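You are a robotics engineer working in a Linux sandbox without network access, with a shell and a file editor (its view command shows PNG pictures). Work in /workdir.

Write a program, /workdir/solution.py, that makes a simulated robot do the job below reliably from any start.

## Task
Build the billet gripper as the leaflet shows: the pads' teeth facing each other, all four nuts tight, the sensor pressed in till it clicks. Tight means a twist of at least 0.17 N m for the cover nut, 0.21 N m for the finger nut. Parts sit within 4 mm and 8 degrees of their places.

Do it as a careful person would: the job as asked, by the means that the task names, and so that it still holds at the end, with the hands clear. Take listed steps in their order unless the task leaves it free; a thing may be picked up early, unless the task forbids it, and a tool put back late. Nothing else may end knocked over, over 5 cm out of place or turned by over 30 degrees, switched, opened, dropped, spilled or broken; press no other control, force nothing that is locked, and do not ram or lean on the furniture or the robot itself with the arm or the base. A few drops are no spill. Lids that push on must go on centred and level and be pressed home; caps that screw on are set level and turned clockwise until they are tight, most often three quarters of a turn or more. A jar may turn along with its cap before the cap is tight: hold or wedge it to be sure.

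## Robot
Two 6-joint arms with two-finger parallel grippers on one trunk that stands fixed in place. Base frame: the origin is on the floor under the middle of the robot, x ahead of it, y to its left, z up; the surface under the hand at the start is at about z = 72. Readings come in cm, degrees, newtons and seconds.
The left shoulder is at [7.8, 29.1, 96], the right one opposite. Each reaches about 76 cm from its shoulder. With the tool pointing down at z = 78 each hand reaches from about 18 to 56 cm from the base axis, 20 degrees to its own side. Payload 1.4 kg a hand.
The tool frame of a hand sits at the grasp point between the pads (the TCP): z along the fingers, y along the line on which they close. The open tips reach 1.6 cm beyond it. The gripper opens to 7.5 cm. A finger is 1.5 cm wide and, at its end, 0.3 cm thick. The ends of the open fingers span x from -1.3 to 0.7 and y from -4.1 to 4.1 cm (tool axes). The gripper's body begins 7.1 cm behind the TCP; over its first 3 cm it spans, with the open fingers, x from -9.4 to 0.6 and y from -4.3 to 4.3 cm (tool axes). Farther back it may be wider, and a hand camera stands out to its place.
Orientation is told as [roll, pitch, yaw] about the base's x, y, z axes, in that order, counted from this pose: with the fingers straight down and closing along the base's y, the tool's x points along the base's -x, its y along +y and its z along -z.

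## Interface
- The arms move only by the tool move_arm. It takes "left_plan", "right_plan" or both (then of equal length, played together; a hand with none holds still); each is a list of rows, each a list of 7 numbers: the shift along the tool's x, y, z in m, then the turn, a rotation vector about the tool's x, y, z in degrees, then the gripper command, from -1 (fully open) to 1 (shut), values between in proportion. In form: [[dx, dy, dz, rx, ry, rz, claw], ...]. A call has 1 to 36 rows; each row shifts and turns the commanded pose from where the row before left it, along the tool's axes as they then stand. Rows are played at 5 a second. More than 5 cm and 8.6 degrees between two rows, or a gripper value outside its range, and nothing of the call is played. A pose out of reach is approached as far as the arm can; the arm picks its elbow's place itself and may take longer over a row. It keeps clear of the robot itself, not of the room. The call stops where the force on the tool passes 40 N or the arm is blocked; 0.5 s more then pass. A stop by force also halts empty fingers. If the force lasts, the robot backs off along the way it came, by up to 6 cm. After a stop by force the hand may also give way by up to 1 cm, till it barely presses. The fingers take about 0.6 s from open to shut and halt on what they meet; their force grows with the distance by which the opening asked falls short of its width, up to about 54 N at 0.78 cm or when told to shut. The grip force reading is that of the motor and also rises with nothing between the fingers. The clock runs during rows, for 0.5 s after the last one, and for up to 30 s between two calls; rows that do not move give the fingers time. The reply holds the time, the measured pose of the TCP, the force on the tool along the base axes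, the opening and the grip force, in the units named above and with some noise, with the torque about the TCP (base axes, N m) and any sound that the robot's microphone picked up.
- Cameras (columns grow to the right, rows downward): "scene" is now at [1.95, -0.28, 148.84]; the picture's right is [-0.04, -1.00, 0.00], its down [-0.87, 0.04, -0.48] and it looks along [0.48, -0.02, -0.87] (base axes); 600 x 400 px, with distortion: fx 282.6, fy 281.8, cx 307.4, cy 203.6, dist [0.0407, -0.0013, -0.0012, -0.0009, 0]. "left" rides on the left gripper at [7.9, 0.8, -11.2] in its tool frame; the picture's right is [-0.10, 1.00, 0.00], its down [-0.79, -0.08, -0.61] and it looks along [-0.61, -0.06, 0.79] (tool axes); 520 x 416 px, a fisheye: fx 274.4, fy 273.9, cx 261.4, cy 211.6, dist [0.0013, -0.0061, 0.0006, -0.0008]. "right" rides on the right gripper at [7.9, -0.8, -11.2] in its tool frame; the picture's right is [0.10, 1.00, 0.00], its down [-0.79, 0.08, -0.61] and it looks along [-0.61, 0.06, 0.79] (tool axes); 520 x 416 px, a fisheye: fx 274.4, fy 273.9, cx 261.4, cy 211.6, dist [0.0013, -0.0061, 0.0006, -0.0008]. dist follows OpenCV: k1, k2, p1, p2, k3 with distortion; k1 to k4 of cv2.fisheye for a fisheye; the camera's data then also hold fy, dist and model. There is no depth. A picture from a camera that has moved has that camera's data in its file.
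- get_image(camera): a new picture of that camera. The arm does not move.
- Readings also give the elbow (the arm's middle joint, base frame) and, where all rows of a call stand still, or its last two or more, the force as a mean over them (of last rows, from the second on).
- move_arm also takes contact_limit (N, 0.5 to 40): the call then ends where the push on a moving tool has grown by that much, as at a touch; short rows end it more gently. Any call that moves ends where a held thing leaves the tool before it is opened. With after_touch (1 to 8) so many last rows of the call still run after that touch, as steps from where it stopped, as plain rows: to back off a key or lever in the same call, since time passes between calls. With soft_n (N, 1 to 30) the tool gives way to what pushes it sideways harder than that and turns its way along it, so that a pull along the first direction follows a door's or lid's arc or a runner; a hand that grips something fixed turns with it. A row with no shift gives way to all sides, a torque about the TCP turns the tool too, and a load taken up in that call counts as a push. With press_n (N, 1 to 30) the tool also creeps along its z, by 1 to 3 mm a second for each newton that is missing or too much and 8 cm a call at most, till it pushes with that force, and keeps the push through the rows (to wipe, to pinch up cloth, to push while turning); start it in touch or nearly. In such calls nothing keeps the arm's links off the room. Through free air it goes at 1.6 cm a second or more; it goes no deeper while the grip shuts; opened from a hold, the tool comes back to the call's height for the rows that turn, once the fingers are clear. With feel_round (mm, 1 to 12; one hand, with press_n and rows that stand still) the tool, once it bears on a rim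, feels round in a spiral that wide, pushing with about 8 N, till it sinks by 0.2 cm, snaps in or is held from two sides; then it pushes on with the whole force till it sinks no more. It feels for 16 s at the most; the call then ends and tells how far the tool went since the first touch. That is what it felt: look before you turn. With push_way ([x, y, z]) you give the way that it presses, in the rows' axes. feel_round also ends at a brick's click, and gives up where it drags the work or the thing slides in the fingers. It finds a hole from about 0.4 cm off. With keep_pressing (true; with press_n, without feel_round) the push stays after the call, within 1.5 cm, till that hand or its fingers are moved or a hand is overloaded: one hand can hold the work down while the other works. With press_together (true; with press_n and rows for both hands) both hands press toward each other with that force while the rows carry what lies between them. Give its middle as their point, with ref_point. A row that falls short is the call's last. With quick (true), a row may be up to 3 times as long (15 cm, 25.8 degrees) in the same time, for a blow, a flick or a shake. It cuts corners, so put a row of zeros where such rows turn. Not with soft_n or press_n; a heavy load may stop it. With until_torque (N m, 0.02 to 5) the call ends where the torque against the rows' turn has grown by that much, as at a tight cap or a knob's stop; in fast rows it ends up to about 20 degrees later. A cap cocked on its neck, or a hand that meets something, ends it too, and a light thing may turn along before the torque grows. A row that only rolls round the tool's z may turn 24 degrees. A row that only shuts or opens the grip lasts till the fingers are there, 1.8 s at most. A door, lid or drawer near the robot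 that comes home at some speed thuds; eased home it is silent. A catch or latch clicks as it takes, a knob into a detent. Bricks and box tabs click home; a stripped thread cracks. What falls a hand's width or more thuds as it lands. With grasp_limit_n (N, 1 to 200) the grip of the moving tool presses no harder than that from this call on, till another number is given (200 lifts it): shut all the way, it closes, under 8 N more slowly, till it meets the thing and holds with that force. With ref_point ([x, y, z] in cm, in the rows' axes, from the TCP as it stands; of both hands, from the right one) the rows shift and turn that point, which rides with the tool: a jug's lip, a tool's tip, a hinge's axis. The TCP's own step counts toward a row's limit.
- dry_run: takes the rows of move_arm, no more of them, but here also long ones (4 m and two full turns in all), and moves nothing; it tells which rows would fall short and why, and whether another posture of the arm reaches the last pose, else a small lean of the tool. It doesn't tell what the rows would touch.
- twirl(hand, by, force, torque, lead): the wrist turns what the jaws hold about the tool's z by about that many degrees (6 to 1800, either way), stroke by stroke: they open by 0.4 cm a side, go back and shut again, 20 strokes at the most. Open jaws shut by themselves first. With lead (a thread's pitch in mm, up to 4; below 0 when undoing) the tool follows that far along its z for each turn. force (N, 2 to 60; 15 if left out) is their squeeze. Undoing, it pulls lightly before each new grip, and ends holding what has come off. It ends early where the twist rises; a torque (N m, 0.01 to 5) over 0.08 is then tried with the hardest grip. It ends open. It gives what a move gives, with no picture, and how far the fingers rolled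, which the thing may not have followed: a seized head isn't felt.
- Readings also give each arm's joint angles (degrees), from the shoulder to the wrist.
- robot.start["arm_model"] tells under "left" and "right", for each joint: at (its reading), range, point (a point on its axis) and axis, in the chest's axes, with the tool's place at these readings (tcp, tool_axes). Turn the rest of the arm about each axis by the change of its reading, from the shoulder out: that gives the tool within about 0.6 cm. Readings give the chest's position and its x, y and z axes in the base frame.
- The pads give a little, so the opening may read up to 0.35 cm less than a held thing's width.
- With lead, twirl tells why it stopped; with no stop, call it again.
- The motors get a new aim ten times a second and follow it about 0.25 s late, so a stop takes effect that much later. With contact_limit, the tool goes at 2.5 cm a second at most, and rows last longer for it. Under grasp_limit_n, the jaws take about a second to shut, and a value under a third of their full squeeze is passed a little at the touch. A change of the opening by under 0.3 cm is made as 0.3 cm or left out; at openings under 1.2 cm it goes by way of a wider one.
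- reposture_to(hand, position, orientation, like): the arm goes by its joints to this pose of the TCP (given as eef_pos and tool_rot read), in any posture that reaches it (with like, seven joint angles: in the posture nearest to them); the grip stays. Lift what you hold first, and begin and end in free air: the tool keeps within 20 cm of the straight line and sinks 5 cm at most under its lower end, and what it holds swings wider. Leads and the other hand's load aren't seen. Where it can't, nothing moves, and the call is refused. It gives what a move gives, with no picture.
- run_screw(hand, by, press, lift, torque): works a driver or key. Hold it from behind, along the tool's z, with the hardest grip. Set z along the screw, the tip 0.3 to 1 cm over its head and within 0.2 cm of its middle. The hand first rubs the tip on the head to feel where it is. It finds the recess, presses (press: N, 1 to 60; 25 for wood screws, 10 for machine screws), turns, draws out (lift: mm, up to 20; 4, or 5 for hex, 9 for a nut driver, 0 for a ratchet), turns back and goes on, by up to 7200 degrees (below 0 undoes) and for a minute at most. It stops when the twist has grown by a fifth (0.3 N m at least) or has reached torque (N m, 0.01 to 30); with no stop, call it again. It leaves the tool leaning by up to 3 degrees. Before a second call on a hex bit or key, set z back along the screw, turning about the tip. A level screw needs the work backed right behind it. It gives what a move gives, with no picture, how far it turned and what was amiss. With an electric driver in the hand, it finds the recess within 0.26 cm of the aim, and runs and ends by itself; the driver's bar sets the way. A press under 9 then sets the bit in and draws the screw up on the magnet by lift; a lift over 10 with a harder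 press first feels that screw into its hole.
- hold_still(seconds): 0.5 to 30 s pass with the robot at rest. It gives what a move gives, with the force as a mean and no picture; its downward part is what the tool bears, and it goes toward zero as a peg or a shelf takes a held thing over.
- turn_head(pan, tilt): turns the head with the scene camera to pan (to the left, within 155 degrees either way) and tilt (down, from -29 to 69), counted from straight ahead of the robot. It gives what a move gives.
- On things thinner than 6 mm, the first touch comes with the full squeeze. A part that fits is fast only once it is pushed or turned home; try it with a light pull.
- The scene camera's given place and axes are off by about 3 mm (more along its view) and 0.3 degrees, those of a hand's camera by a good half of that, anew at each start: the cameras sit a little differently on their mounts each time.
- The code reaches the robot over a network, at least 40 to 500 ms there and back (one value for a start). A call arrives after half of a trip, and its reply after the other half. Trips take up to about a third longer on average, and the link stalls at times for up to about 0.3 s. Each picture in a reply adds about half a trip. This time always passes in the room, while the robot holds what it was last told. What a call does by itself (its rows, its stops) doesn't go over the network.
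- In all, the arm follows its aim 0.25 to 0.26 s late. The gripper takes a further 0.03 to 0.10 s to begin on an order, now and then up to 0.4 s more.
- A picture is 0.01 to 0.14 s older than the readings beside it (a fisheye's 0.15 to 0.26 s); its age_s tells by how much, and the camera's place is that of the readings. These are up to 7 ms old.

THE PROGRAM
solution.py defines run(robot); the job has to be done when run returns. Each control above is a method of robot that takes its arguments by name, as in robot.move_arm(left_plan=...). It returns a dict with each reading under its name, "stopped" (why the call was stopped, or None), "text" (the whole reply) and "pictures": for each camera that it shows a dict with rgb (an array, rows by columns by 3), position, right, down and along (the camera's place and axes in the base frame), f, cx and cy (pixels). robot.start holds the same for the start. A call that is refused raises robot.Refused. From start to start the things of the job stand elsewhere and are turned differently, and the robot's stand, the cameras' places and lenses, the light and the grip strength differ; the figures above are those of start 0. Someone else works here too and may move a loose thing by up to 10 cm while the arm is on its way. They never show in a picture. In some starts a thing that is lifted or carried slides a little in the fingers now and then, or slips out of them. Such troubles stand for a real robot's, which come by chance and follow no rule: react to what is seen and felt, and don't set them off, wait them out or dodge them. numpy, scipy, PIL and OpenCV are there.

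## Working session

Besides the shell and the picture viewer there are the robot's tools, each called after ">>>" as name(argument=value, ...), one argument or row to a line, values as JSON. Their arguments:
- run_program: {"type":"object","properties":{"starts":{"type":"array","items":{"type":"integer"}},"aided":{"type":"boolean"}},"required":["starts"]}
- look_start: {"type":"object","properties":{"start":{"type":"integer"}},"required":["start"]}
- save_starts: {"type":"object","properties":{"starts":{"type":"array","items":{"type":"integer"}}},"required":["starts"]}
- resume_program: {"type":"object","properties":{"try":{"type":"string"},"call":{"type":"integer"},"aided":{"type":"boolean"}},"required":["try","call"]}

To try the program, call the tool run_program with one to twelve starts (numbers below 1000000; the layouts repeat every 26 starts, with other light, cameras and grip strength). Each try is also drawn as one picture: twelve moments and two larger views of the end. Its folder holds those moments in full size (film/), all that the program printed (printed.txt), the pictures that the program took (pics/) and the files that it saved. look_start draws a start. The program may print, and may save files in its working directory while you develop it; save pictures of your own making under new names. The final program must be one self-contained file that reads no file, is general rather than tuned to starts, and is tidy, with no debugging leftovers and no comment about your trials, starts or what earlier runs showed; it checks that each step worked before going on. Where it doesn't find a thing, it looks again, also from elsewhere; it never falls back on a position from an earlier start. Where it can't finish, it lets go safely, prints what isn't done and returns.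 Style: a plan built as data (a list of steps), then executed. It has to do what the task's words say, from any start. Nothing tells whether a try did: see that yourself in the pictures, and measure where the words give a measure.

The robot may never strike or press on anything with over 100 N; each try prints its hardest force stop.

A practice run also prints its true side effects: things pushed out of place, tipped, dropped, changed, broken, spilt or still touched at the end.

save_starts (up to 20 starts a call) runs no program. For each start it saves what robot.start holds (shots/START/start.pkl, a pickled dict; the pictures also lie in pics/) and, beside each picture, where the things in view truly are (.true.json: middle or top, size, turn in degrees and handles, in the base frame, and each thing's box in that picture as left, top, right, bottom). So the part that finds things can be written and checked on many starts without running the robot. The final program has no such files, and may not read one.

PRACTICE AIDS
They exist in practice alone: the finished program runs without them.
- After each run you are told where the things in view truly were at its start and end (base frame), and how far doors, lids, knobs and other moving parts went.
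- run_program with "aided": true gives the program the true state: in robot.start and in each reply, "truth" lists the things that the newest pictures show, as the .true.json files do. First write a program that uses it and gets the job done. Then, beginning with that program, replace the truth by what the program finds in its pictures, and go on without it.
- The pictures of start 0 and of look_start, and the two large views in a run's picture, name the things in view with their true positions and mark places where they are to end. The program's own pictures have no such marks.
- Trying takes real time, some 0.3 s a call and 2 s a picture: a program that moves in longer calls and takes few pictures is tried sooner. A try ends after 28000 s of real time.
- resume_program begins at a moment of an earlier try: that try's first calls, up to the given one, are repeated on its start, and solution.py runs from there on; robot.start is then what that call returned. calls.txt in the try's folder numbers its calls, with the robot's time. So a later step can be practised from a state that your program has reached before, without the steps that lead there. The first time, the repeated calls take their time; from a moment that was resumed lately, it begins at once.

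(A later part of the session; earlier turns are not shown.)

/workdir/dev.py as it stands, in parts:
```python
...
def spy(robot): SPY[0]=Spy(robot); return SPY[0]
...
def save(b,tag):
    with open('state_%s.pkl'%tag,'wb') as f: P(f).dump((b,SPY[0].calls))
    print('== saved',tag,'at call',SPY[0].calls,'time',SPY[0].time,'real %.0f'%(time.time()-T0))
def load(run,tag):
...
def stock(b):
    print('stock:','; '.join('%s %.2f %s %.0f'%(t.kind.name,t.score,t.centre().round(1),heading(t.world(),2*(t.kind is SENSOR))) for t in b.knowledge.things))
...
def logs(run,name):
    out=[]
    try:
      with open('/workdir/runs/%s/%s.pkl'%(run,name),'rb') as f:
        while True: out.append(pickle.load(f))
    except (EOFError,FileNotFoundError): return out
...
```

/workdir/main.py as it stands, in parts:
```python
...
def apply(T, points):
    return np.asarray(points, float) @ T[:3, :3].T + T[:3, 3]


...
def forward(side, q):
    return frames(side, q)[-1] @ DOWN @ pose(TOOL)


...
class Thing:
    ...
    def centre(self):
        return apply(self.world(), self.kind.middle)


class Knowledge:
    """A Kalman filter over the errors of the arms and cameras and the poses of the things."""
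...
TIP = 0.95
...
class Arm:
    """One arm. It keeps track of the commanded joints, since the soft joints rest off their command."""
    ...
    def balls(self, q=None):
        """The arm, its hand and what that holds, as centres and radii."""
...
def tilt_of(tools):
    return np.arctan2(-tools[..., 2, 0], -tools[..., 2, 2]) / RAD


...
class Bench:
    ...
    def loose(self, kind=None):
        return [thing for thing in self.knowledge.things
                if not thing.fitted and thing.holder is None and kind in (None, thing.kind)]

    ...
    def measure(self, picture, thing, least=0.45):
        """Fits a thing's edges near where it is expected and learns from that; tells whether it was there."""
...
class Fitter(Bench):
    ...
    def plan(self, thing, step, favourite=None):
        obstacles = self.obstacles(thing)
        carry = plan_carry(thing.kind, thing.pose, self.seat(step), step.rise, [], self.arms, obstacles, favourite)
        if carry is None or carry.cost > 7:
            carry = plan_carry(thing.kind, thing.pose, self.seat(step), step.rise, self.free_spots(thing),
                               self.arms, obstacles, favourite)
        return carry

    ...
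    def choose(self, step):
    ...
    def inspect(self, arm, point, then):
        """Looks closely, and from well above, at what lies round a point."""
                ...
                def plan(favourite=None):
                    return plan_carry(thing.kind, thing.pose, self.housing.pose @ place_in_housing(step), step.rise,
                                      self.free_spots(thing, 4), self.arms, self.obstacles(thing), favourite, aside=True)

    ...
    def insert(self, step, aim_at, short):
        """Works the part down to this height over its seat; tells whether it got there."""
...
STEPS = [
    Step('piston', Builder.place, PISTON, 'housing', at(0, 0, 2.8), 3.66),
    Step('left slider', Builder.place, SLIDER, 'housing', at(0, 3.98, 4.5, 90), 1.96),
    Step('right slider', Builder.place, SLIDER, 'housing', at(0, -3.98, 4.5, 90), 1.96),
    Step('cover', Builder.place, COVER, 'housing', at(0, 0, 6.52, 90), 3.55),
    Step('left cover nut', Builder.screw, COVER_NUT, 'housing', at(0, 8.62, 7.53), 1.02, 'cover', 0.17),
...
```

```bash
cd /workdir && tail -22 runs/037_start1/log.txt | cut -c1-190; echo; tail -22 runs/037_start2/log.txt | cut -c1-190; echo; grep -v "tap \|sees" runs/037_start3/log.txt | sed -n '18,75p' | cut -c1-150
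```

```text
#154 down [ 0.03  0.15  0.03  0.05 -0.37  0.29]
Done: right slider.
== saved 3 at call 158 time 267.6 real 133
   TRUE jaw slider [50.8, 0.2, 79.4] 90.0 0
   TRUE jaw slider [50.8, 7.9, 79.4] 90.0 0
  #160 l sees cover q0.72 n383 blur 10.5 surprise 5.7
#160 carry cover left 12.59 relay Grip(point=(0, 0, 1.2), across=90, width=4.58, cost=6, skew=0, short=0.6) 40.03 40.0
  #162 l sees cover q0.28 n400 blur 1.6 surprise 2.5
  #164 l sees cover q0.73 n289 blur 7.9 surprise 4.2
#164 carry cover left 14.53 relay Grip(point=(0, 0, 1.2), across=90, width=4.58, cost=6, skew=0, short=0.6) 55.05 55.0
  #166 l sees cover q0.70 n381 blur 2.0 surprise 6.2
#168 carry cover left 14.53 relay Grip(point=(0, 0, 1.2), across=90, width=4.58, cost=6, skew=0, short=0.6) 55.03 55.0
  #170 l sees cover q0.70 n383 blur 2.3 surprise 5.9
  #172 l sees cover q0.70 n381 blur 0.8 surprise 4.0
#176 pick miss [-0.03  0.03 -0.01 -0.22 -0.24 -0.08]
#177 closed 4.51 4.58
Trouble: no free way for the left hand.
Trouble: no free way for the left hand.
Trouble: no free way for the left hand.
Trouble: no free way for the left hand.
Not done: cover, left cover nut, right cover nut, left finger, right finger, left finger nut, right finger nut, left pad, right pad, sensor (gave up after 4 tries).
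The hands could not be put away: no free way for the left hand.

#303 stroke -88 0 2.25 0.35 [0.02, -0.14, 0.31] [-0.   -0.23  0.  ]
#304 stroke -92 0 2.25 0.46 [-0.01, 0.12, 0.43] [-0.01 -0.23  0.02]
Done: left cover nut.
== saved 5 at call 308 time 572.8 real 262
   TRUE cover nut [62.4, 12.1, 72.7] 141.0 0
   TRUE cover nut [50.8, 17.6, 80.3] -163.0 0
  #310 l sees housing q0.53 n103 blur 1.4 surprise 1.7
#310 carry cover nut left 5.58 final Grip(point=(0, 0, 1.05), across=0, width=2.4, cost=0, skew=0, short=0) 55.0 54.95
  #312 l sees housing q0.35 n134 blur 1.5 surprise 1.9
  #312 l sees cover nut q0.41 n72 blur 2.5 surprise 4.8
Trouble: no free way for the left hand.
Trouble: no free way for the left hand.
#323 carry cover nut left 5.59 final Grip(point=(0, 0, 1.05), across=0, width=2.4, cost=0, skew=0, short=0) 55.0 54.95
  #325 l sees cover nut q0.65 n68 blur 2.0 surprise 4.9
#335 pick miss [ 0.08 -0.09  0.02  0.59 -0.27  0.65]
#336 closed 2.25 2.4
  #338 l sees housing q0.56 n178 blur 1.1 surprise 4.1
#338 stroke 56.18 [ 25 -75] -25
Trouble: no free way for the left hand.
Trouble: there is no place for the cover nut.
Not done: right cover nut, left finger, right finger, left finger nut, right finger nut, left pad, right pad, sensor (gave up after 4 tries).
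The hands could not be put away: there is no place for the cover nut.

#128 witness [ 0.01  0.05  4.65  0.16  0.04 -0.08]
#129 lower [ 0.24  0.02  4.43 -0.06 -0.39  0.1 ]
#130 own [ 0.19 -0.05  4.42 -0.06 -0.45 -0.  ]
#131 witness [ 0.18 -0.04  4.43  0.02 -0.32  0.  ]
#134 down [-0.04 -0.1   1.72  0.08 -0.02 -0.1 ]
#144 down [-0.06 -0.07 -0.23 -0.03  0.44 -0.01]
Done: piston.
== saved 1 at call 148 time 289.1 real 142
   TRUE wedge piston [55.9, 4.0, 78.2] 93.0 0
#150 carry slider left -0.08 final Grip(point=(0, 0, 3.05), across=90, width=2.74, cost=0, skew=0, short=0) 25.03 24.95
#157 pick miss [ 0.05 -0.07 -0.03 -0.29  0.39 -0.18]
#158 closed 2.73 2.74
#162 hover [-0.57 -0.37  2.58 -0.35  3.94  0.07]
#163 witness [-0.23 -0.39  2.33 -0.34  3.92  0.03]
#164 lower [-0.3   0.03  2.02  0.22  0.46 -0.02]
#165 own [-0.29 -0.02  2.06  0.07  0.8   0.01]
#166 witness [-0.26 -0.02  2.04  0.07  0.81 -0.05]
#178 down [-0.05 -0.36 -0.04  0.18  0.04 -0.13]
Done: left slider.
== saved 2 at call 182 time 337.1 real 164
   TRUE jaw slider [55.8, 7.7, 79.4] 90.0 0
   TRUE jaw slider [70.6, -16.5, 74.8] 92.0 0
#184 carry slider right 2.71 final Grip(point=(0, 0, 3.05), across=90, width=2.74, cost=0, skew=0, short=0) 45.01 44.94
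#193 pick miss [ 0.13 -0.02  0.2  -0.49 -0.58 -0.44]
#194 closed 2.73 2.74
#200 hover [-0.2   0.04  2.9  -0.03  0.56 -0.  ]
#202 witness [-0.18  0.01  2.81 -0.13  0.57  0.03]
#203 lower [-0.07 -0.    2.82  0.    0.37 -0.01]
#204 own [-0.09  0.06  2.83  0.02  0.34 -0.1 ]
#205 witness [-0.04  0.07  2.82  0.06  0.27 -0.07]
#230 down [ 0.13  0.03  0.9  -0.44 -0.31 -0.28]
#420 hover [-0.05  0.2   3.18  0.07  0.09  0.06]
#421 witness [-0.04  0.2   3.18  0.06  0.2   0.11]
#422 lower [-0.08  0.09  2.96  0.11  0.17  0.05]
#423 own [-0.11  0.12  2.92  0.16  0.18  0.08]
#424 witness [-0.1   0.13  2.9   0.16  0.25  0.16]
#489 down [ 0.18  0.02  0.85 -0.1  -0.12 -0.24]
Trouble: the right slider does not go in.
#680 carry slider right 1.28 final Grip(point=(0, 0, 3.05), across=90, width=2.74, cost=0, skew=0, short=0) 35.01 34.94
#691 pick miss [ 0.07 -0.01  0.15 -0.35  0.   -0.25]
#692 closed 2.73 2.74
#696 hover [-0.38 -0.33  2.56 -0.72  0.89  0.24]
#698 witness [-0.3  -0.33  2.44 -0.8   0.72  0.17]
#699 lower [-0.18 -0.12  2.38 -0.27  0.35 -0.06]
#700 own [-0.17 -0.16  2.37 -0.36  0.33 -0.17]
#701 witness [-0.14 -0.16  2.36 -0.39  0.23 -0.21]
#710 down [ 0.05  0.17  0.05  0.31 -0.04  0.03]
Done: right slider.
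== saved 3 at call 714 time 1054.8 real 404
   TRUE jaw slider [55.8, 7.7, 79.4] 90.0 0
   TRUE jaw slider [55.9, 0.2, 79.4] 90.0 0
#716 carry cover none
#718 carry cover none
#720 carry cover none
#722 carry cover none
#724 carry cover none
#726 carry cover none
#728 carry cover none
```

```bash
cd /workdir && for s in 1 2 3; do echo "== $s"; grep -n -B4 -A14 "move_arm: \['stopped" runs/037_start$s/log.txt | cut -c1-170; done; grep -n "Trouble" -B6 -A3 runs/037_start4/log.txt | cut -c1-170; grep -h "heard" runs/037_start*/log.txt
```

```text
== 1
18-  #78 l sees housing q0.75 n32 blur 1.2 surprise 4.0
19-  #78 l sees slider q0.67 n241 blur 1.6 surprise 4.0
20-#86 pick miss [ 0.03  0.02  0.    0.39 -0.13 -0.04]
21-#87 closed 2.74 2.74
22:   #88 move_arm: ['stopped in row 6 (left hand): the held thing left the tool; the commanded pose is now the measured one']
23-Trouble: the left hand was stopped: stopped in row 6 (left hand): the held thing left the tool; the commanded pose is now the measured one.
24-#98 carry slider left 0.24 final Grip(point=(0, 0, 3.05), across=90, width=2.74, cost=0, skew=0, short=0) 29.97 29.97
25-  #100 l sees slider q0.67 n239 blur 1.5 surprise 3.7
26-#106 pick miss [-0.01  0.02 -0.02  0.12  0.15  0.11]
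27-#107 closed 2.74 2.74
28-#111 hover [-0.33 -0.24  3.19 -0.01  0.58 -0.54]
29-#113 witness [-0.57 -0.21  3.17 -0.    0.68 -0.69]
30-#114 lower [-0.38  0.02  2.44  0.38  0.72 -0.2 ]
31-  #115 l sees housing q0.73 n586 blur 0.7 surprise 5.6
32-#115 own [-0.39 -0.09  2.48  0.17  0.61 -0.39]
33-  #116 r sees housing q0.73 n459 blur 0.4 surprise 6.4
34-#116 witness [-0.4  -0.09  2.48  0.15  0.66 -0.51]
35-#121 tap [0. 0.] [-0.02  0.04  0.39] [ 0.12 -0.04  0.49] [-0.05  0.05  1.45  0.91  0.09  0.49]
36-#122 down [-0.04 -0.12  0.09  0.25  0.07  0.05]
== 2
41-#107 carry slider right 1.99 final Grip(point=(0, 0, 3.05), across=90, width=2.74, cost=0, skew=0, short=0) 40.03 39.96
42-  #114 r sees housing q0.68 n181 blur 1.9 surprise 3.8
43-#118 pick miss [-0.16 -0.08  0.04 -0.14  0.45  0.21]
44-#119 closed 2.73 2.74
45:   #124 move_arm: ['stopped in row 3 (right hand): the held thing left the tool; the commanded pose is now the measured one']
46-Trouble: the right hand was stopped on its way: stopped in row 3 (right hand): the held thing left the tool; the commanded pose is now the measured one.
47-#134 carry slider right 1.88 final Grip(point=(0, 0, 3.05), across=90, width=2.74, cost=0, skew=0, short=0) 40.02 39.96
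48-#141 pick miss [-0.01  0.05  0.28  0.38  0.22  0.3 ]
49-#142 closed 2.73 2.74
50-#146 hover [-0.18 -0.11  3.06 -0.11  0.78  0.21]
51-  #148 l sees slider(held) q0.58 n64 blur 1.0 surprise 3.6
52-#148 witness [ 0.01 -0.1   2.95 -0.13  0.74  0.22]
53-#149 lower [-0.04  0.06  2.74  0.01  0.21 -0.14]
54-#150 own [-0.03  0.03  2.72 -0.01  0.17 -0.16]
55-#151 witness [-0.01  0.03  2.71 -0.01  0.14 -0.12]
56-#157 tap [0. 0.] [ 0.02  0.03 -0.03] [ 0.2   0.   -0.21] [ 0.05 -0.14  1.32 -0.55  0.63 -0.21]
57-#158 down [ 0.03  0.06  0.08 -0.01  0.17 -0.04]
58-Done: right slider.
59-== saved 3 at call 162 time 267.6 real 137
== 3
5-stock: housing 1.00 [55.   4.8 76.5] 1; finger nut 0.88 [ 44.5 -26.4  73. ] 0; pad 0.87 [ 64.3 -33.2  73. ] -16; piston 0.85 [45.2 18.1 75.6] 0; finger nut 0.85 [ 34.  
6-#45 carry slider right 9.74 relay Grip(point=(0, 0, 5.2), across=120, width=0.72, cost=2, skew=0, short=None) 65.03 65.0
7-#56 pick miss [-0.06 -0.07 -0.08 -0.27  0.28 -0.24]
8-#57 closed 0.66 0.72
9:   #60 move_arm: ['stopped in row 6 (right hand): the held thing left the tool; the commanded pose is now the measured one']
10-Trouble: the right hand was stopped on its way: stopped in row 6 (right hand): the held thing left the tool; the commanded pose is now the measured one.
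11-#70 carry slider right 9.28 relay Grip(point=(0, 0, 5.2), across=120, width=0.72, cost=2, skew=0, short=None) 60.04 60.0
12-#80 pick miss [ 0.01 -0.02  0.05 -0.46 -0.22 -0.71]
13-#81 closed 0.66 0.72
14-#95 carry sensor left 8.02 relay Grip(point=(0, 0, 3.3), across=0, width=1.42, cost=0, skew=0, short=0) 14.0 14.0
15-  #97 l sees housing q0.76 n264 blur 1.4 surprise 4.5
16-#102 pick miss [ 0.12 -0.02  0.13 -0.66  0.06  0.14]
17-#103 closed 1.25 1.42
18-  #105 l sees housing q0.75 n285 blur 1.9 surprise 4.6
19-  #105 l sees sensor(held) q0.67 n64 blur 1.6 surprise 4.6
20-  #107 l sees housing q0.74 n248 blur 1.2 surprise 4.4
21-  #114 l sees housing q0.72 n306 blur 1.0 surprise 4.7
22-#114 carry piston left -0.12 final Grip(point=(0, 0, 5.4), across=0, width=1.1, cost=0, skew=0, short=0) 30.03 29.98
23-  #116 l sees housing q0.70 n384 blur 1.0 surprise 4.5
509-#1120 pad off 0.12
510-Done: left pad.
511-== saved 11 at call 1120 time 2000.9 real 884
512-   TRUE toothed pad [44.3, -10.5, 72.8] 154.0 0
513-   TRUE toothed pad [48.1, -2.3, 80.9] -91.0 1
514-#1124 carry pad left 5.31 relay Grip(point=(-0.2, 0, 1.0), across=0, width=3.4, cost=0.3, skew=0, short=0) 50.0 50.0
515:Trouble: the left hand falls short of its goal.
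516-#1134 carry pad left 6.55 relay Grip(point=(0, 0, 1.0), across=0, width=3.4, cost=2.75, skew=15, short=None) 40.0 40.0
517-#1142 pick miss [-0.05  0.01  0.11  0.15 -0.63  0.25]
518-#1143 closed 3.39 3.4
   #1224 move_arm: ['heard: snap']
```

```bash
cd /workdir && awk '/^#205 /,/^#300 /' runs/037_start3/log.txt | head -22 | cut -c1-150; awk '/^#166 /,/^#178 /' runs/037_start3/log.txt | cut -c1-150; echo; grep -h "tap \|down\|turned\|pulled\|^Done" runs/037_start4/log.txt | awk '/tap/{n++;next} /Done/{print $0, n; n=0}' | tr '\n' ';'; grep -h "tap \|down\|turned\|pulled\|^Done" runs/037_start2/log.txt | awk '/tap/{n++;next} /Done/{print $0, n; n=0}' | tr '\n' ';'
```

```text
#205 witness [-0.04  0.07  2.82  0.06  0.27 -0.07]
#211 tap [0. 0.] [-0.01 -0.01 -0.06] [-0.01  0.08 -0.05] [ 0.01  0.1   2.06 -0.05  0.8  -0.05]
#217 tap [-0.04  0.04] [-0.08 -0.   -0.31] [-0.19  0.04 -0.37] [-0.18  0.06  2.03 -0.14  0.9  -0.37]
#224 tap [ 0.01 -0.08] [-0.03 -0.12 -0.12] [-0.12  0.04 -0.08] [-0.1   0.06  2.07 -0.69  0.66 -0.08]
#229 tap [0.06 0.08] [ 0.02  0.1  -0.09] [ 0.17 -0.03 -0.42] [ 0.07 -0.1   1.58 -0.93  0.55 -0.42]
#230 down [ 0.13  0.03  0.9  -0.44 -0.31 -0.28]
#238 tap [0. 0.] [-0.06 -0.06 -0.39] [-0.03  0.05 -0.35] [ 0.02  0.08  1.08 -0.46 -0.15 -0.35]
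#241 tap [-0.04  0.04] [ 0.    0.01 -0.34] [-0.01  0.07 -0.29] [ 0.02  0.09  1.01 -0.39 -0.06 -0.29]
#248 tap [ 0.01 -0.08] [ 0.01 -0.15 -0.36] [ 0.04 -0.19 -0.42] [ 0.08 -0.16  1.04 -0.67  0.03 -0.42]
#256 tap [0.06 0.08] [-0.03  0.07 -0.02] [ 0.04  0.07 -0.21] [ 0.06  0.08  0.95 -0.39  0.04 -0.21]
#265 tap [-0.12 -0.02] [ 0.03  0.01 -0.09] [-0.01  0.11 -0.22] [ 0.01  0.12  0.96  0.02  0.07 -0.22]
#273 tap [ 0.11 -0.07] [ 0.05 -0.11 -0.22] [ 0.08 -0.05 -0.26] [ 0.08 -0.05  0.9  -0.39  0.15 -0.26]
#281 tap [-0.04  0.14] [-0.02  0.1   0.09] [ 0.07  0.06 -0.34] [ 0.1   0.08  0.98  0.38  0.18 -0.34]
#288 tap [-0.07 -0.14] [-0.02 -0.09 -0.55] [ 0.01 -0.01 -0.48] [ 0.08  0.04  1.17  0.11  0.15 -0.48]
#294 tap [0.16 0.06] [ 0.05  0.02 -0.28] [ 0.02  0.02 -0.24] [ 0.03  0.03  0.96 -0.17  0.24 -0.24]
#303 tap [-0.17  0.07] [-0.   -0.06 -0.16] [ 0.01  0.05 -0.33] [ 0.04  0.07  1.    0.31  0.54 -0.33]
#311 tap [ 0.08 -0.17] [ 0.07 -0.15 -0.63] [ 0.03 -0.02 -0.49] [ 0.08  0.01  1.07  0.1   0.15 -0.49]
#318 tap [0.06 0.19] [ 0.02  0.23 -0.14] [-0.03  0.39 -0.17] [-0.02  0.39  0.95  1.01  0.2  -0.17]
#327 tap [-0.18 -0.1 ] [-0.07 -0.03 -0.37] [ 0.01 -0.07 -0.41] [ 0.05 -0.04  1.06 -0.26  0.14 -0.41]
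#336 tap [ 0.21 -0.05] [ 0.04 -0.12 -0.46] [ 0.02 -0.02 -0.39] [ 0.04 -0.01  0.96 -0.26  0.05 -0.39]
#344 tap [-0.13  0.18] [-0.05  0.18  0.01] [ 0.03  0.19 -0.29] [ 0.04  0.2   0.96  0.52  0.36 -0.29]
#352 tap [-0.03 -0.23] [-0.02 -0.18 -0.54] [ 0.02 -0.11 -0.51] [ 0.06 -0.08  1.07 -0.26  0.05 -0.51]
#166 witness [-0.26 -0.02  2.04  0.07  0.81 -0.05]
#172 tap [0. 0.] [ 0.08 -0.01  0.24] [ 0.25 -0.16  0.26] [ 0.23 -0.15  1.87  0.09 -0.33  0.26]
#177 tap [-0.04  0.04] [-0.01  0.07  0.42] [0.18 0.27 0.71] [-0.1   0.4   1.11  1.07  0.85  0.71]
#178 down [-0.05 -0.36 -0.04  0.18  0.04 -0.13]

Done: piston. 1;Done: left slider. 7;Done: right slider. 1;Done: cover. 1;Done: left cover nut. 2;Done: right cover nut. 1;Done: left finger. 1;Done: right finger. 1;Done: left finger nut. 1;Done: right finger nut. 1;Done: left pad. 1;Done: right pad. 1;Done: sensor. 1;Done: piston. 1;Done: left slider. 1;Done: right slider. 1;Done: cover. 1;Done: left cover nut. 3;
```

View /workdir/runs/037_start3/film.png

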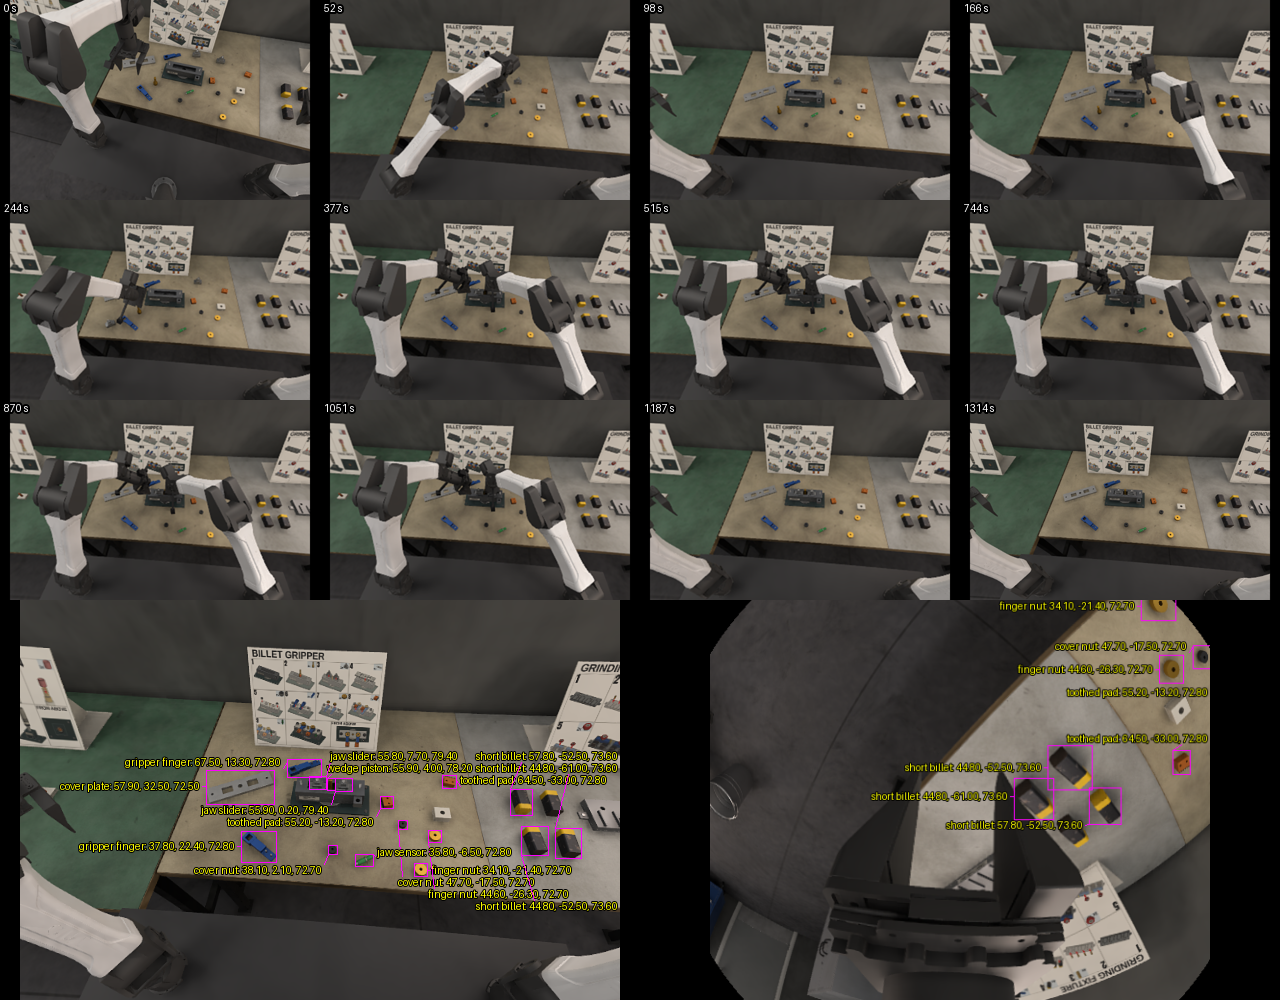

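```bash
cd /workdir && python - <<'EOF'
from dev import *
b=load('037_start3','2'); L,R=b.arms
ql=None
for p in logs('037_start3','play'):
    if p['arm']=='left': ql=p['q1']
    if p['c'] in (211,229,230,238,241,248,256,489,709,710) and p['arm']=='right':
        T=forward(-1,p['q1']); C=forward(-1,p['c1'])
        A,B=R.balls(p['q1']),L.balls(ql); d=(np.linalg.norm(A[:,None,:3]-B[:,:3],axis=2)-A[:,None,3]-B[:,3])
        print(p['c'],'tip',apply(T,(0,0,TIP)),'cmd',apply(C,(0,0,TIP)),'lag',p['c1']-p['q1'],p['force'],'apart %.1f'%d.min(),np.unravel_index(d.argmin(),d.shape),p['q1'].round())
print([b.knowledge.errors[a.slot][:6] for a in b.arms])
EOF
cat > solution.py <<'EOF'
import sys; sys.path.insert(0,'/workdir')
from dev import *
def run(robot):
    robot=spy(robot); b=load('037_start3','3'); s=STEPS[3]
    thing,carry=b.choose(s); print(thing.centre(),carry.arm.name,carry.cost,carry.grasp.grip,carry.final)
    p=b.inspect(carry.arm,thing.centre(),carry.source.tool); stock(b); print(thing in b.loose(), b.measure(p,thing)); print(b.plan(thing,s,carry.arm))
    save(b,'x')
EOF
```

```text
211 tip [55.77  0.55 82.13] cmd [56.33  0.83 82.01] lag [ 0.07  0.61  0.06 -2.21  0.58 -0.05] [-0.1, 0.4, 0.1] apart 2.4 (np.int64(4), np.int64(34)) [ 37.  52.  72.  18. 114.  28.]
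229 tip [55.83  0.35 81.66] cmd [56.15  0.46 81.52] lag [-0.03  0.35  0.14 -1.33  0.23 -0.05] [-2.8, -2.5, -1.1] apart 2.3 (np.int64(4), np.int64(34)) [ 37.  52.  72.  18. 115.  28.]
230 tip [55.83  0.41 80.93] cmd [56.51  0.82 80.46] lag [-0.14  0.7   1.16 -4.38 -0.23 -0.08] [-0.2, 1.3, 5.7] apart 2.2 (np.int64(4), np.int64(34)) [ 37.  52.  74.  15. 115.  28.]
238 tip [55.76  0.47 81.13] cmd [56.29  0.47 80.81] lag [-0.15  0.73  0.11 -1.97  0.57 -0.02] [-6.1, -5.0, 0.9] apart 2.2 (np.int64(4), np.int64(34)) [ 37.  52.  74.  16. 115.  28.]
241 tip [55.76  0.48 81.06] cmd [56.1   0.41 80.51] lag [-0.11  0.85  0.14 -1.55  0.5   0.02] [-5.9, -6.0, 1.9] apart 2.2 (np.int64(4), np.int64(34)) [ 37.  52.  74.  15. 115.  28.]
248 tip [55.79  0.28 81.08] cmd [56.03  0.26 80.44] lag [ 0.02  0.91  0.17 -1.48  0.64 -0.01] [-4.2, -2.5, 0.3] apart 2.3 (np.int64(4), np.int64(34)) [ 37.  52.  74.  16. 115.  28.]
256 tip [55.79  0.48 81.  ] cmd [56.11  0.52 80.57] lag [-0.06  0.66  0.29 -1.74  0.34 -0.1 ] [1.4, 0.7, 1.2] apart 2.2 (np.int64(4), np.int64(34)) [ 37.  52.  74.  16. 115.  28.]
489 tip [55.89  0.36 80.92] cmd [56.49  0.73 80.32] lag [-0.01  0.82  1.18 -4.31  0.15 -0.17] [-1.0, 2.2, 4.0] apart 2.3 (np.int64(4), np.int64(34)) [ 37.  52.  74.  15. 115.  28.]
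709 tip [55.77  0.53 81.43] cmd [56.46  0.97 82.  ] lag [ 0.09  0.17 -0.9  -1.04  0.41 -0.01] [-1.0, -0.5, -1.6] apart 2.4 (np.int64(4), np.int64(34)) [ 35.  58.  59.  33. 109.  29.]
710 tip [55.82  0.59 80.07] cmd [56.45  0.76 80.04] lag [-0.01  0.21  0.43 -2.3   0.69 -0.15] [-0.9, 0.1, 2.9] apart 2.1 (np.int64(4), np.int64(34)) [ 35.  58.  61.  30. 109.  29.]
[array([-1.01, -0.29,  0.03,  3.87,  0.83, -1.18]), array([ 0.65, -0.52,  0.05,  1.11, -0.66,  0.8 ])]
```

>>> resume_program(
  try="037_start3",
  call=714,
  aided=true,
)

```text
start 3: the program ran to its end; ended at 1059 s after 2 calls; force stops 0; side effects: none; picture: runs/038_start3/film.png
truly, at the start (base frame, cm): wedge piston middle [45.3, 18.2, 75.4], turned 107.0 degrees; cover plate middle [57.9, 32.5, 72.5], turned -64.0 degrees; jaw slider middle [71.9, -1.2, 74.8], turned 99.0 degrees; gripper finger middle [37.8, 22.4, 72.8], turned -34.0 degrees; toothed pad middle [64.5, -33.0, 72.8], turned -13.0 degrees; jaw slider middle [70.6, -16.5, 74.8], turned 92.0 degrees; gripper finger middle [67.5, 13.3, 72.8], turned 31.0 degrees; toothed pad middle [55.2, -13.2, 72.8], turned 101.0 degrees; cover nut middle [38.1, 2.1, 72.7], turned 152.0 degrees; finger nut middle [34.1, -21.4, 72.7], turned -177.0 degrees; cover nut middle [47.7, -17.5, 72.7], turned -34.0 degrees; finger nut middle [44.6, -26.3, 72.7], turned 42.0 degrees; jaw sensor middle [44.6, -2.0, 72.8], turned -144.0 degrees; short billet middle [44.8, -52.5, 73.6], turned -87.0 degrees; short billet middle [44.8, -61.0, 73.6], turned -94.0 degrees; short billet middle [57.8, -52.5, 73.6], turned 88.0 degrees
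truly, at the end (base frame, cm): wedge piston middle [55.9, 4.0, 78.2], turned 93.0 degrees; cover plate middle [57.9, 32.5, 72.5], turned -64.0 degrees; jaw slider middle [55.8, 7.7, 79.4], turned 90.0 degrees; gripper finger middle [37.8, 22.4, 72.8], turned -34.0 degrees; toothed pad middle [64.5, -33.0, 72.8], turned -13.0 degrees; jaw slider middle [55.9, 0.2, 79.4], turned 90.0 degrees; gripper finger middle [67.5, 13.3, 72.8], turned 31.0 degrees; toothed pad middle [55.2, -13.2, 72.8], turned 101.0 degrees; cover nut middle [38.1, 2.1, 72.7], turned 152.0 degrees; finger nut middle [34.1, -21.4, 72.7], turned -177.0 degrees; cover nut middle [47.7, -17.5, 72.7], turned -34.0 degrees; finger nut middle [44.6, -26.3, 72.7], turned 42.0 degrees; jaw sensor middle [35.8, -6.5, 72.8], turned -151.0 degrees; leaflet middle [85.9, 10.7, 85.3], turned -90.0 degrees
[56.56 33.37 72.72] left 5.834673185571366 Grip(point=(0, 0, 0.9), across=0, width=5.6, cost=0.0, skew=0, short=0) True
stock: housing 1.00 [54.9  4.8 76.5] 1; finger nut 0.87 [ 44.3 -25.7  73. ] 0; pad 0.86 [ 64.2 -32.1  73. ] -14; piston 0.83 [54.9  4.9 78.4] 1; finger nut 0.85 [ 33.7 -20.9  73. ] 0; cover 0.87 [56.3 33.7 72.7] 117; cover nut 0.87 [37.4  2.6 72.9] 0; pad 0.87 [ 54.7 -12.4  73. ] 102; cover nut 0.84 [ 47.3 -16.7  72.9] 0; finger 0.85 [36.3 23.2 73.1] -34; finger 0.71 [66.4 14.4 73.1] 31; sensor 0.74 [34.8 -6.  73.1] 120; block 0.82 [ 51.5 -28.3  73.3] 1; slider 0.69 [54.9  1.  79.5] 91; slider 0.45 [77.7 32.2 75. ] 15; slider 0.71 [54.8  8.6 79.5] 90; block 0.47 [78.3 -7.7 73.3] 84; cover 0.46 [78.9  0.6 72.7] 91
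  #716 l sees cover q0.76 n378 blur 13.6 surprise 7.6
True False
Carry(cost=np.float64(5.145018133503155), arm=<main.Arm object at 0x7f3a8aed6e40>, grasp=Grasp(tool=array([[-0.77,  0.  ,  0.64, -0.61],
       [ 0.  ,  1.  ,  0.  ,  0.  ],
       [-0.64,  0.  , -0.77,  1.65],
       [ 0.  ,  0.  ,  0.  ,  1.  ]]), held=array([[-0.77,  0.  ,  0.64, -0.61],
       [ 0.  ,  1.  ,  0.  ,  0.  ],
       [-0.64,  0.  , -0.77,  1.65],
       [ 0.  ,  0.  ,  0.  ,  1.  ]]), span=np.float64(5.6), grip=Grip(point=(0, 0, 0.9), across=0, width=5.6, cost=0.0, skew=0, short=0)), source=Stop(thing=array([[ 0.45,  0.89,  0.  , 56.34],
       [-0.89,  0.45,  0.  , 33.68],
       [ 0.  ,  0.  ,  1.  , 72.22],
       [ 0.  ,  0.  ,  0.  ,  1.  ]]), tool=array([[-0.35,  0.89,  0.29, 56.06],
       [ 0.68,  0.45, -0.57, 34.22],
       [-0.64,  0.  , -0.77, 73.88],
       [ 0.  ,  0.  ,  0.  ,  1.  ]]), opening=np.float64(7.199999999999999)), target=Stop(thing=array([[ 0.02,  1.  ,  0.  , 54.92],
       [-1.  ,  0.02,  0.  ,  4.83],
       [ 0.  , -0.  ,  1.  , 78.74],
       [ 0.  ,  0.  ,  0.  ,  1.  ]]), tool=array([[-0.01,  1.  ,  0.01, 54.92],
       [ 0.77,  0.02, -0.64,  5.44],
       [-0.64, -0.  , -0.77, 80.4 ],
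       [ 0.  ,  0.  ,  0.  ,  1.  ]]), opening=np.float64(7.199999999999999)), final=np.True_)
== saved x at call 716 time 1058.9 real 265
```

```bash
cd /workdir && cat > solution.py <<'EOF'
import sys; sys.path.insert(0,'/workdir')
from dev import *
def run(robot):
    k=Knowledge(); a=Arm(robot,'right',k); l=Arm(robot,'left',k)
    def rows(T,n,d): return [[*map(float,(T[:3,:3].T@d)/100),0,0,0,1.]]*n
    print(robot.dry_run(right_plan=rows(a.told,8,np.array([0,0,-.3])))['text'][:600])
    print(a.told[:3,3],l.told[:3,3],tilt_of(l.told),l.q)
    r=robot.move_arm(left_plan=[[0,0,-.03,0,0,0,-1.]]*2); print(r['right_eef_pos'],r['right_force'],r['left_eef_pos'])
    r=robot.hold_still(seconds=1); print(r['right_eef_pos'],r['right_force'])
    for i in range(3):
        r=robot.move_arm(right_plan=rows(a.told,2,np.array([0,0,-.25]))+rows(a.told,2,np.zeros(3))); print(r['right_eef_pos'],r['right_force'])
EOF
```

```text
(no output)
```

>>> resume_program(
  try="037_start3",
  call=230,
  aided=true,
)

```text
start 3: the program ran to its end; ended at 419 s after 6 calls; force stops 0; side effects: bg slider1 is still touched; picture: runs/039_start3/film.png
truly, at the start (base frame, cm): wedge piston middle [45.3, 18.2, 75.4], turned 107.0 degrees; cover plate middle [57.9, 32.5, 72.5], turned -64.0 degrees; jaw slider middle [71.9, -1.2, 74.8], turned 99.0 degrees; gripper finger middle [37.8, 22.4, 72.8], turned -34.0 degrees; toothed pad middle [64.5, -33.0, 72.8], turned -13.0 degrees; jaw slider middle [70.6, -16.5, 74.8], turned 92.0 degrees; gripper finger middle [67.5, 13.3, 72.8], turned 31.0 degrees; toothed pad middle [55.2, -13.2, 72.8], turned 101.0 degrees; cover nut middle [38.1, 2.1, 72.7], turned 152.0 degrees; finger nut middle [34.1, -21.4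, 72.7], turned -177.0 degrees; cover nut middle [47.7, -17.5, 72.7], turned -34.0 degrees; finger nut middle [44.6, -26.3, 72.7], turned 42.0 degrees; jaw sensor middle [44.6, -2.0, 72.8], turned -144.0 degrees; short billet middle [44.8, -52.5, 73.6], turned -87.0 degrees; short billet middle [44.8, -61.0, 73.6], turned -94.0 degrees; short billet middle [57.8, -52.5, 73.6], turned 88.0 degrees
truly, at the end (base frame, cm): wedge piston middle [55.9, 4.0, 78.2], turned 93.0 degrees; cover plate middle [57.9, 32.5, 72.5], turned -64.0 degrees; jaw slider middle [55.8, 7.7, 79.4], turned 90.0 degrees; gripper finger middle [37.8, 22.4, 72.8], turned -34.0 degrees; toothed pad middle [64.5, -33.0, 72.8], turned -13.0 degrees; jaw slider middle [56.0, 0.1, 79.9], turned 90.0 degrees; gripper finger middle [67.5, 13.3, 72.8], turned 31.0 degrees; toothed pad middle [55.2, -13.2, 72.8], turned 101.0 degrees; cover nut middle [38.1, 2.1, 72.7], turned 152.0 degrees; finger nut middle [34.1, -21.4, 72.7], turned -177.0 degrees; cover nut middle [47.7, -17.5, 72.7], turned -34.0 degrees; finger nut middle [44.6, -26.3, 72.7], turned 42.0 degrees; jaw sensor middle [35.8, -6.5, 72.8], turned -151.0 degrees; leaflet middle [85.9, 10.7, 85.3], turned -90.0 degrees
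every row is in reach
[55.17  0.4  81.61] [51.01 12.89 88.38] 52.26105495955908 [ 10.31  28.86 100.71  16.13  47.75 -47.53]
[55.14, 0.44, 81.59] [-0.9, -0.4, 2.0] [49.39, 17.29, 91.3]
[55.16, 0.4, 81.58] [0.0, 1.2, 3.2]
[55.16, 0.42, 81.54] [-2.0, 0.4, 5.5]
[55.15, 0.38, 81.46] [-4.1, -1.5, 5.5]
[55.18, 0.36, 81.4] [-5.7, -2.0, 7.3]
```

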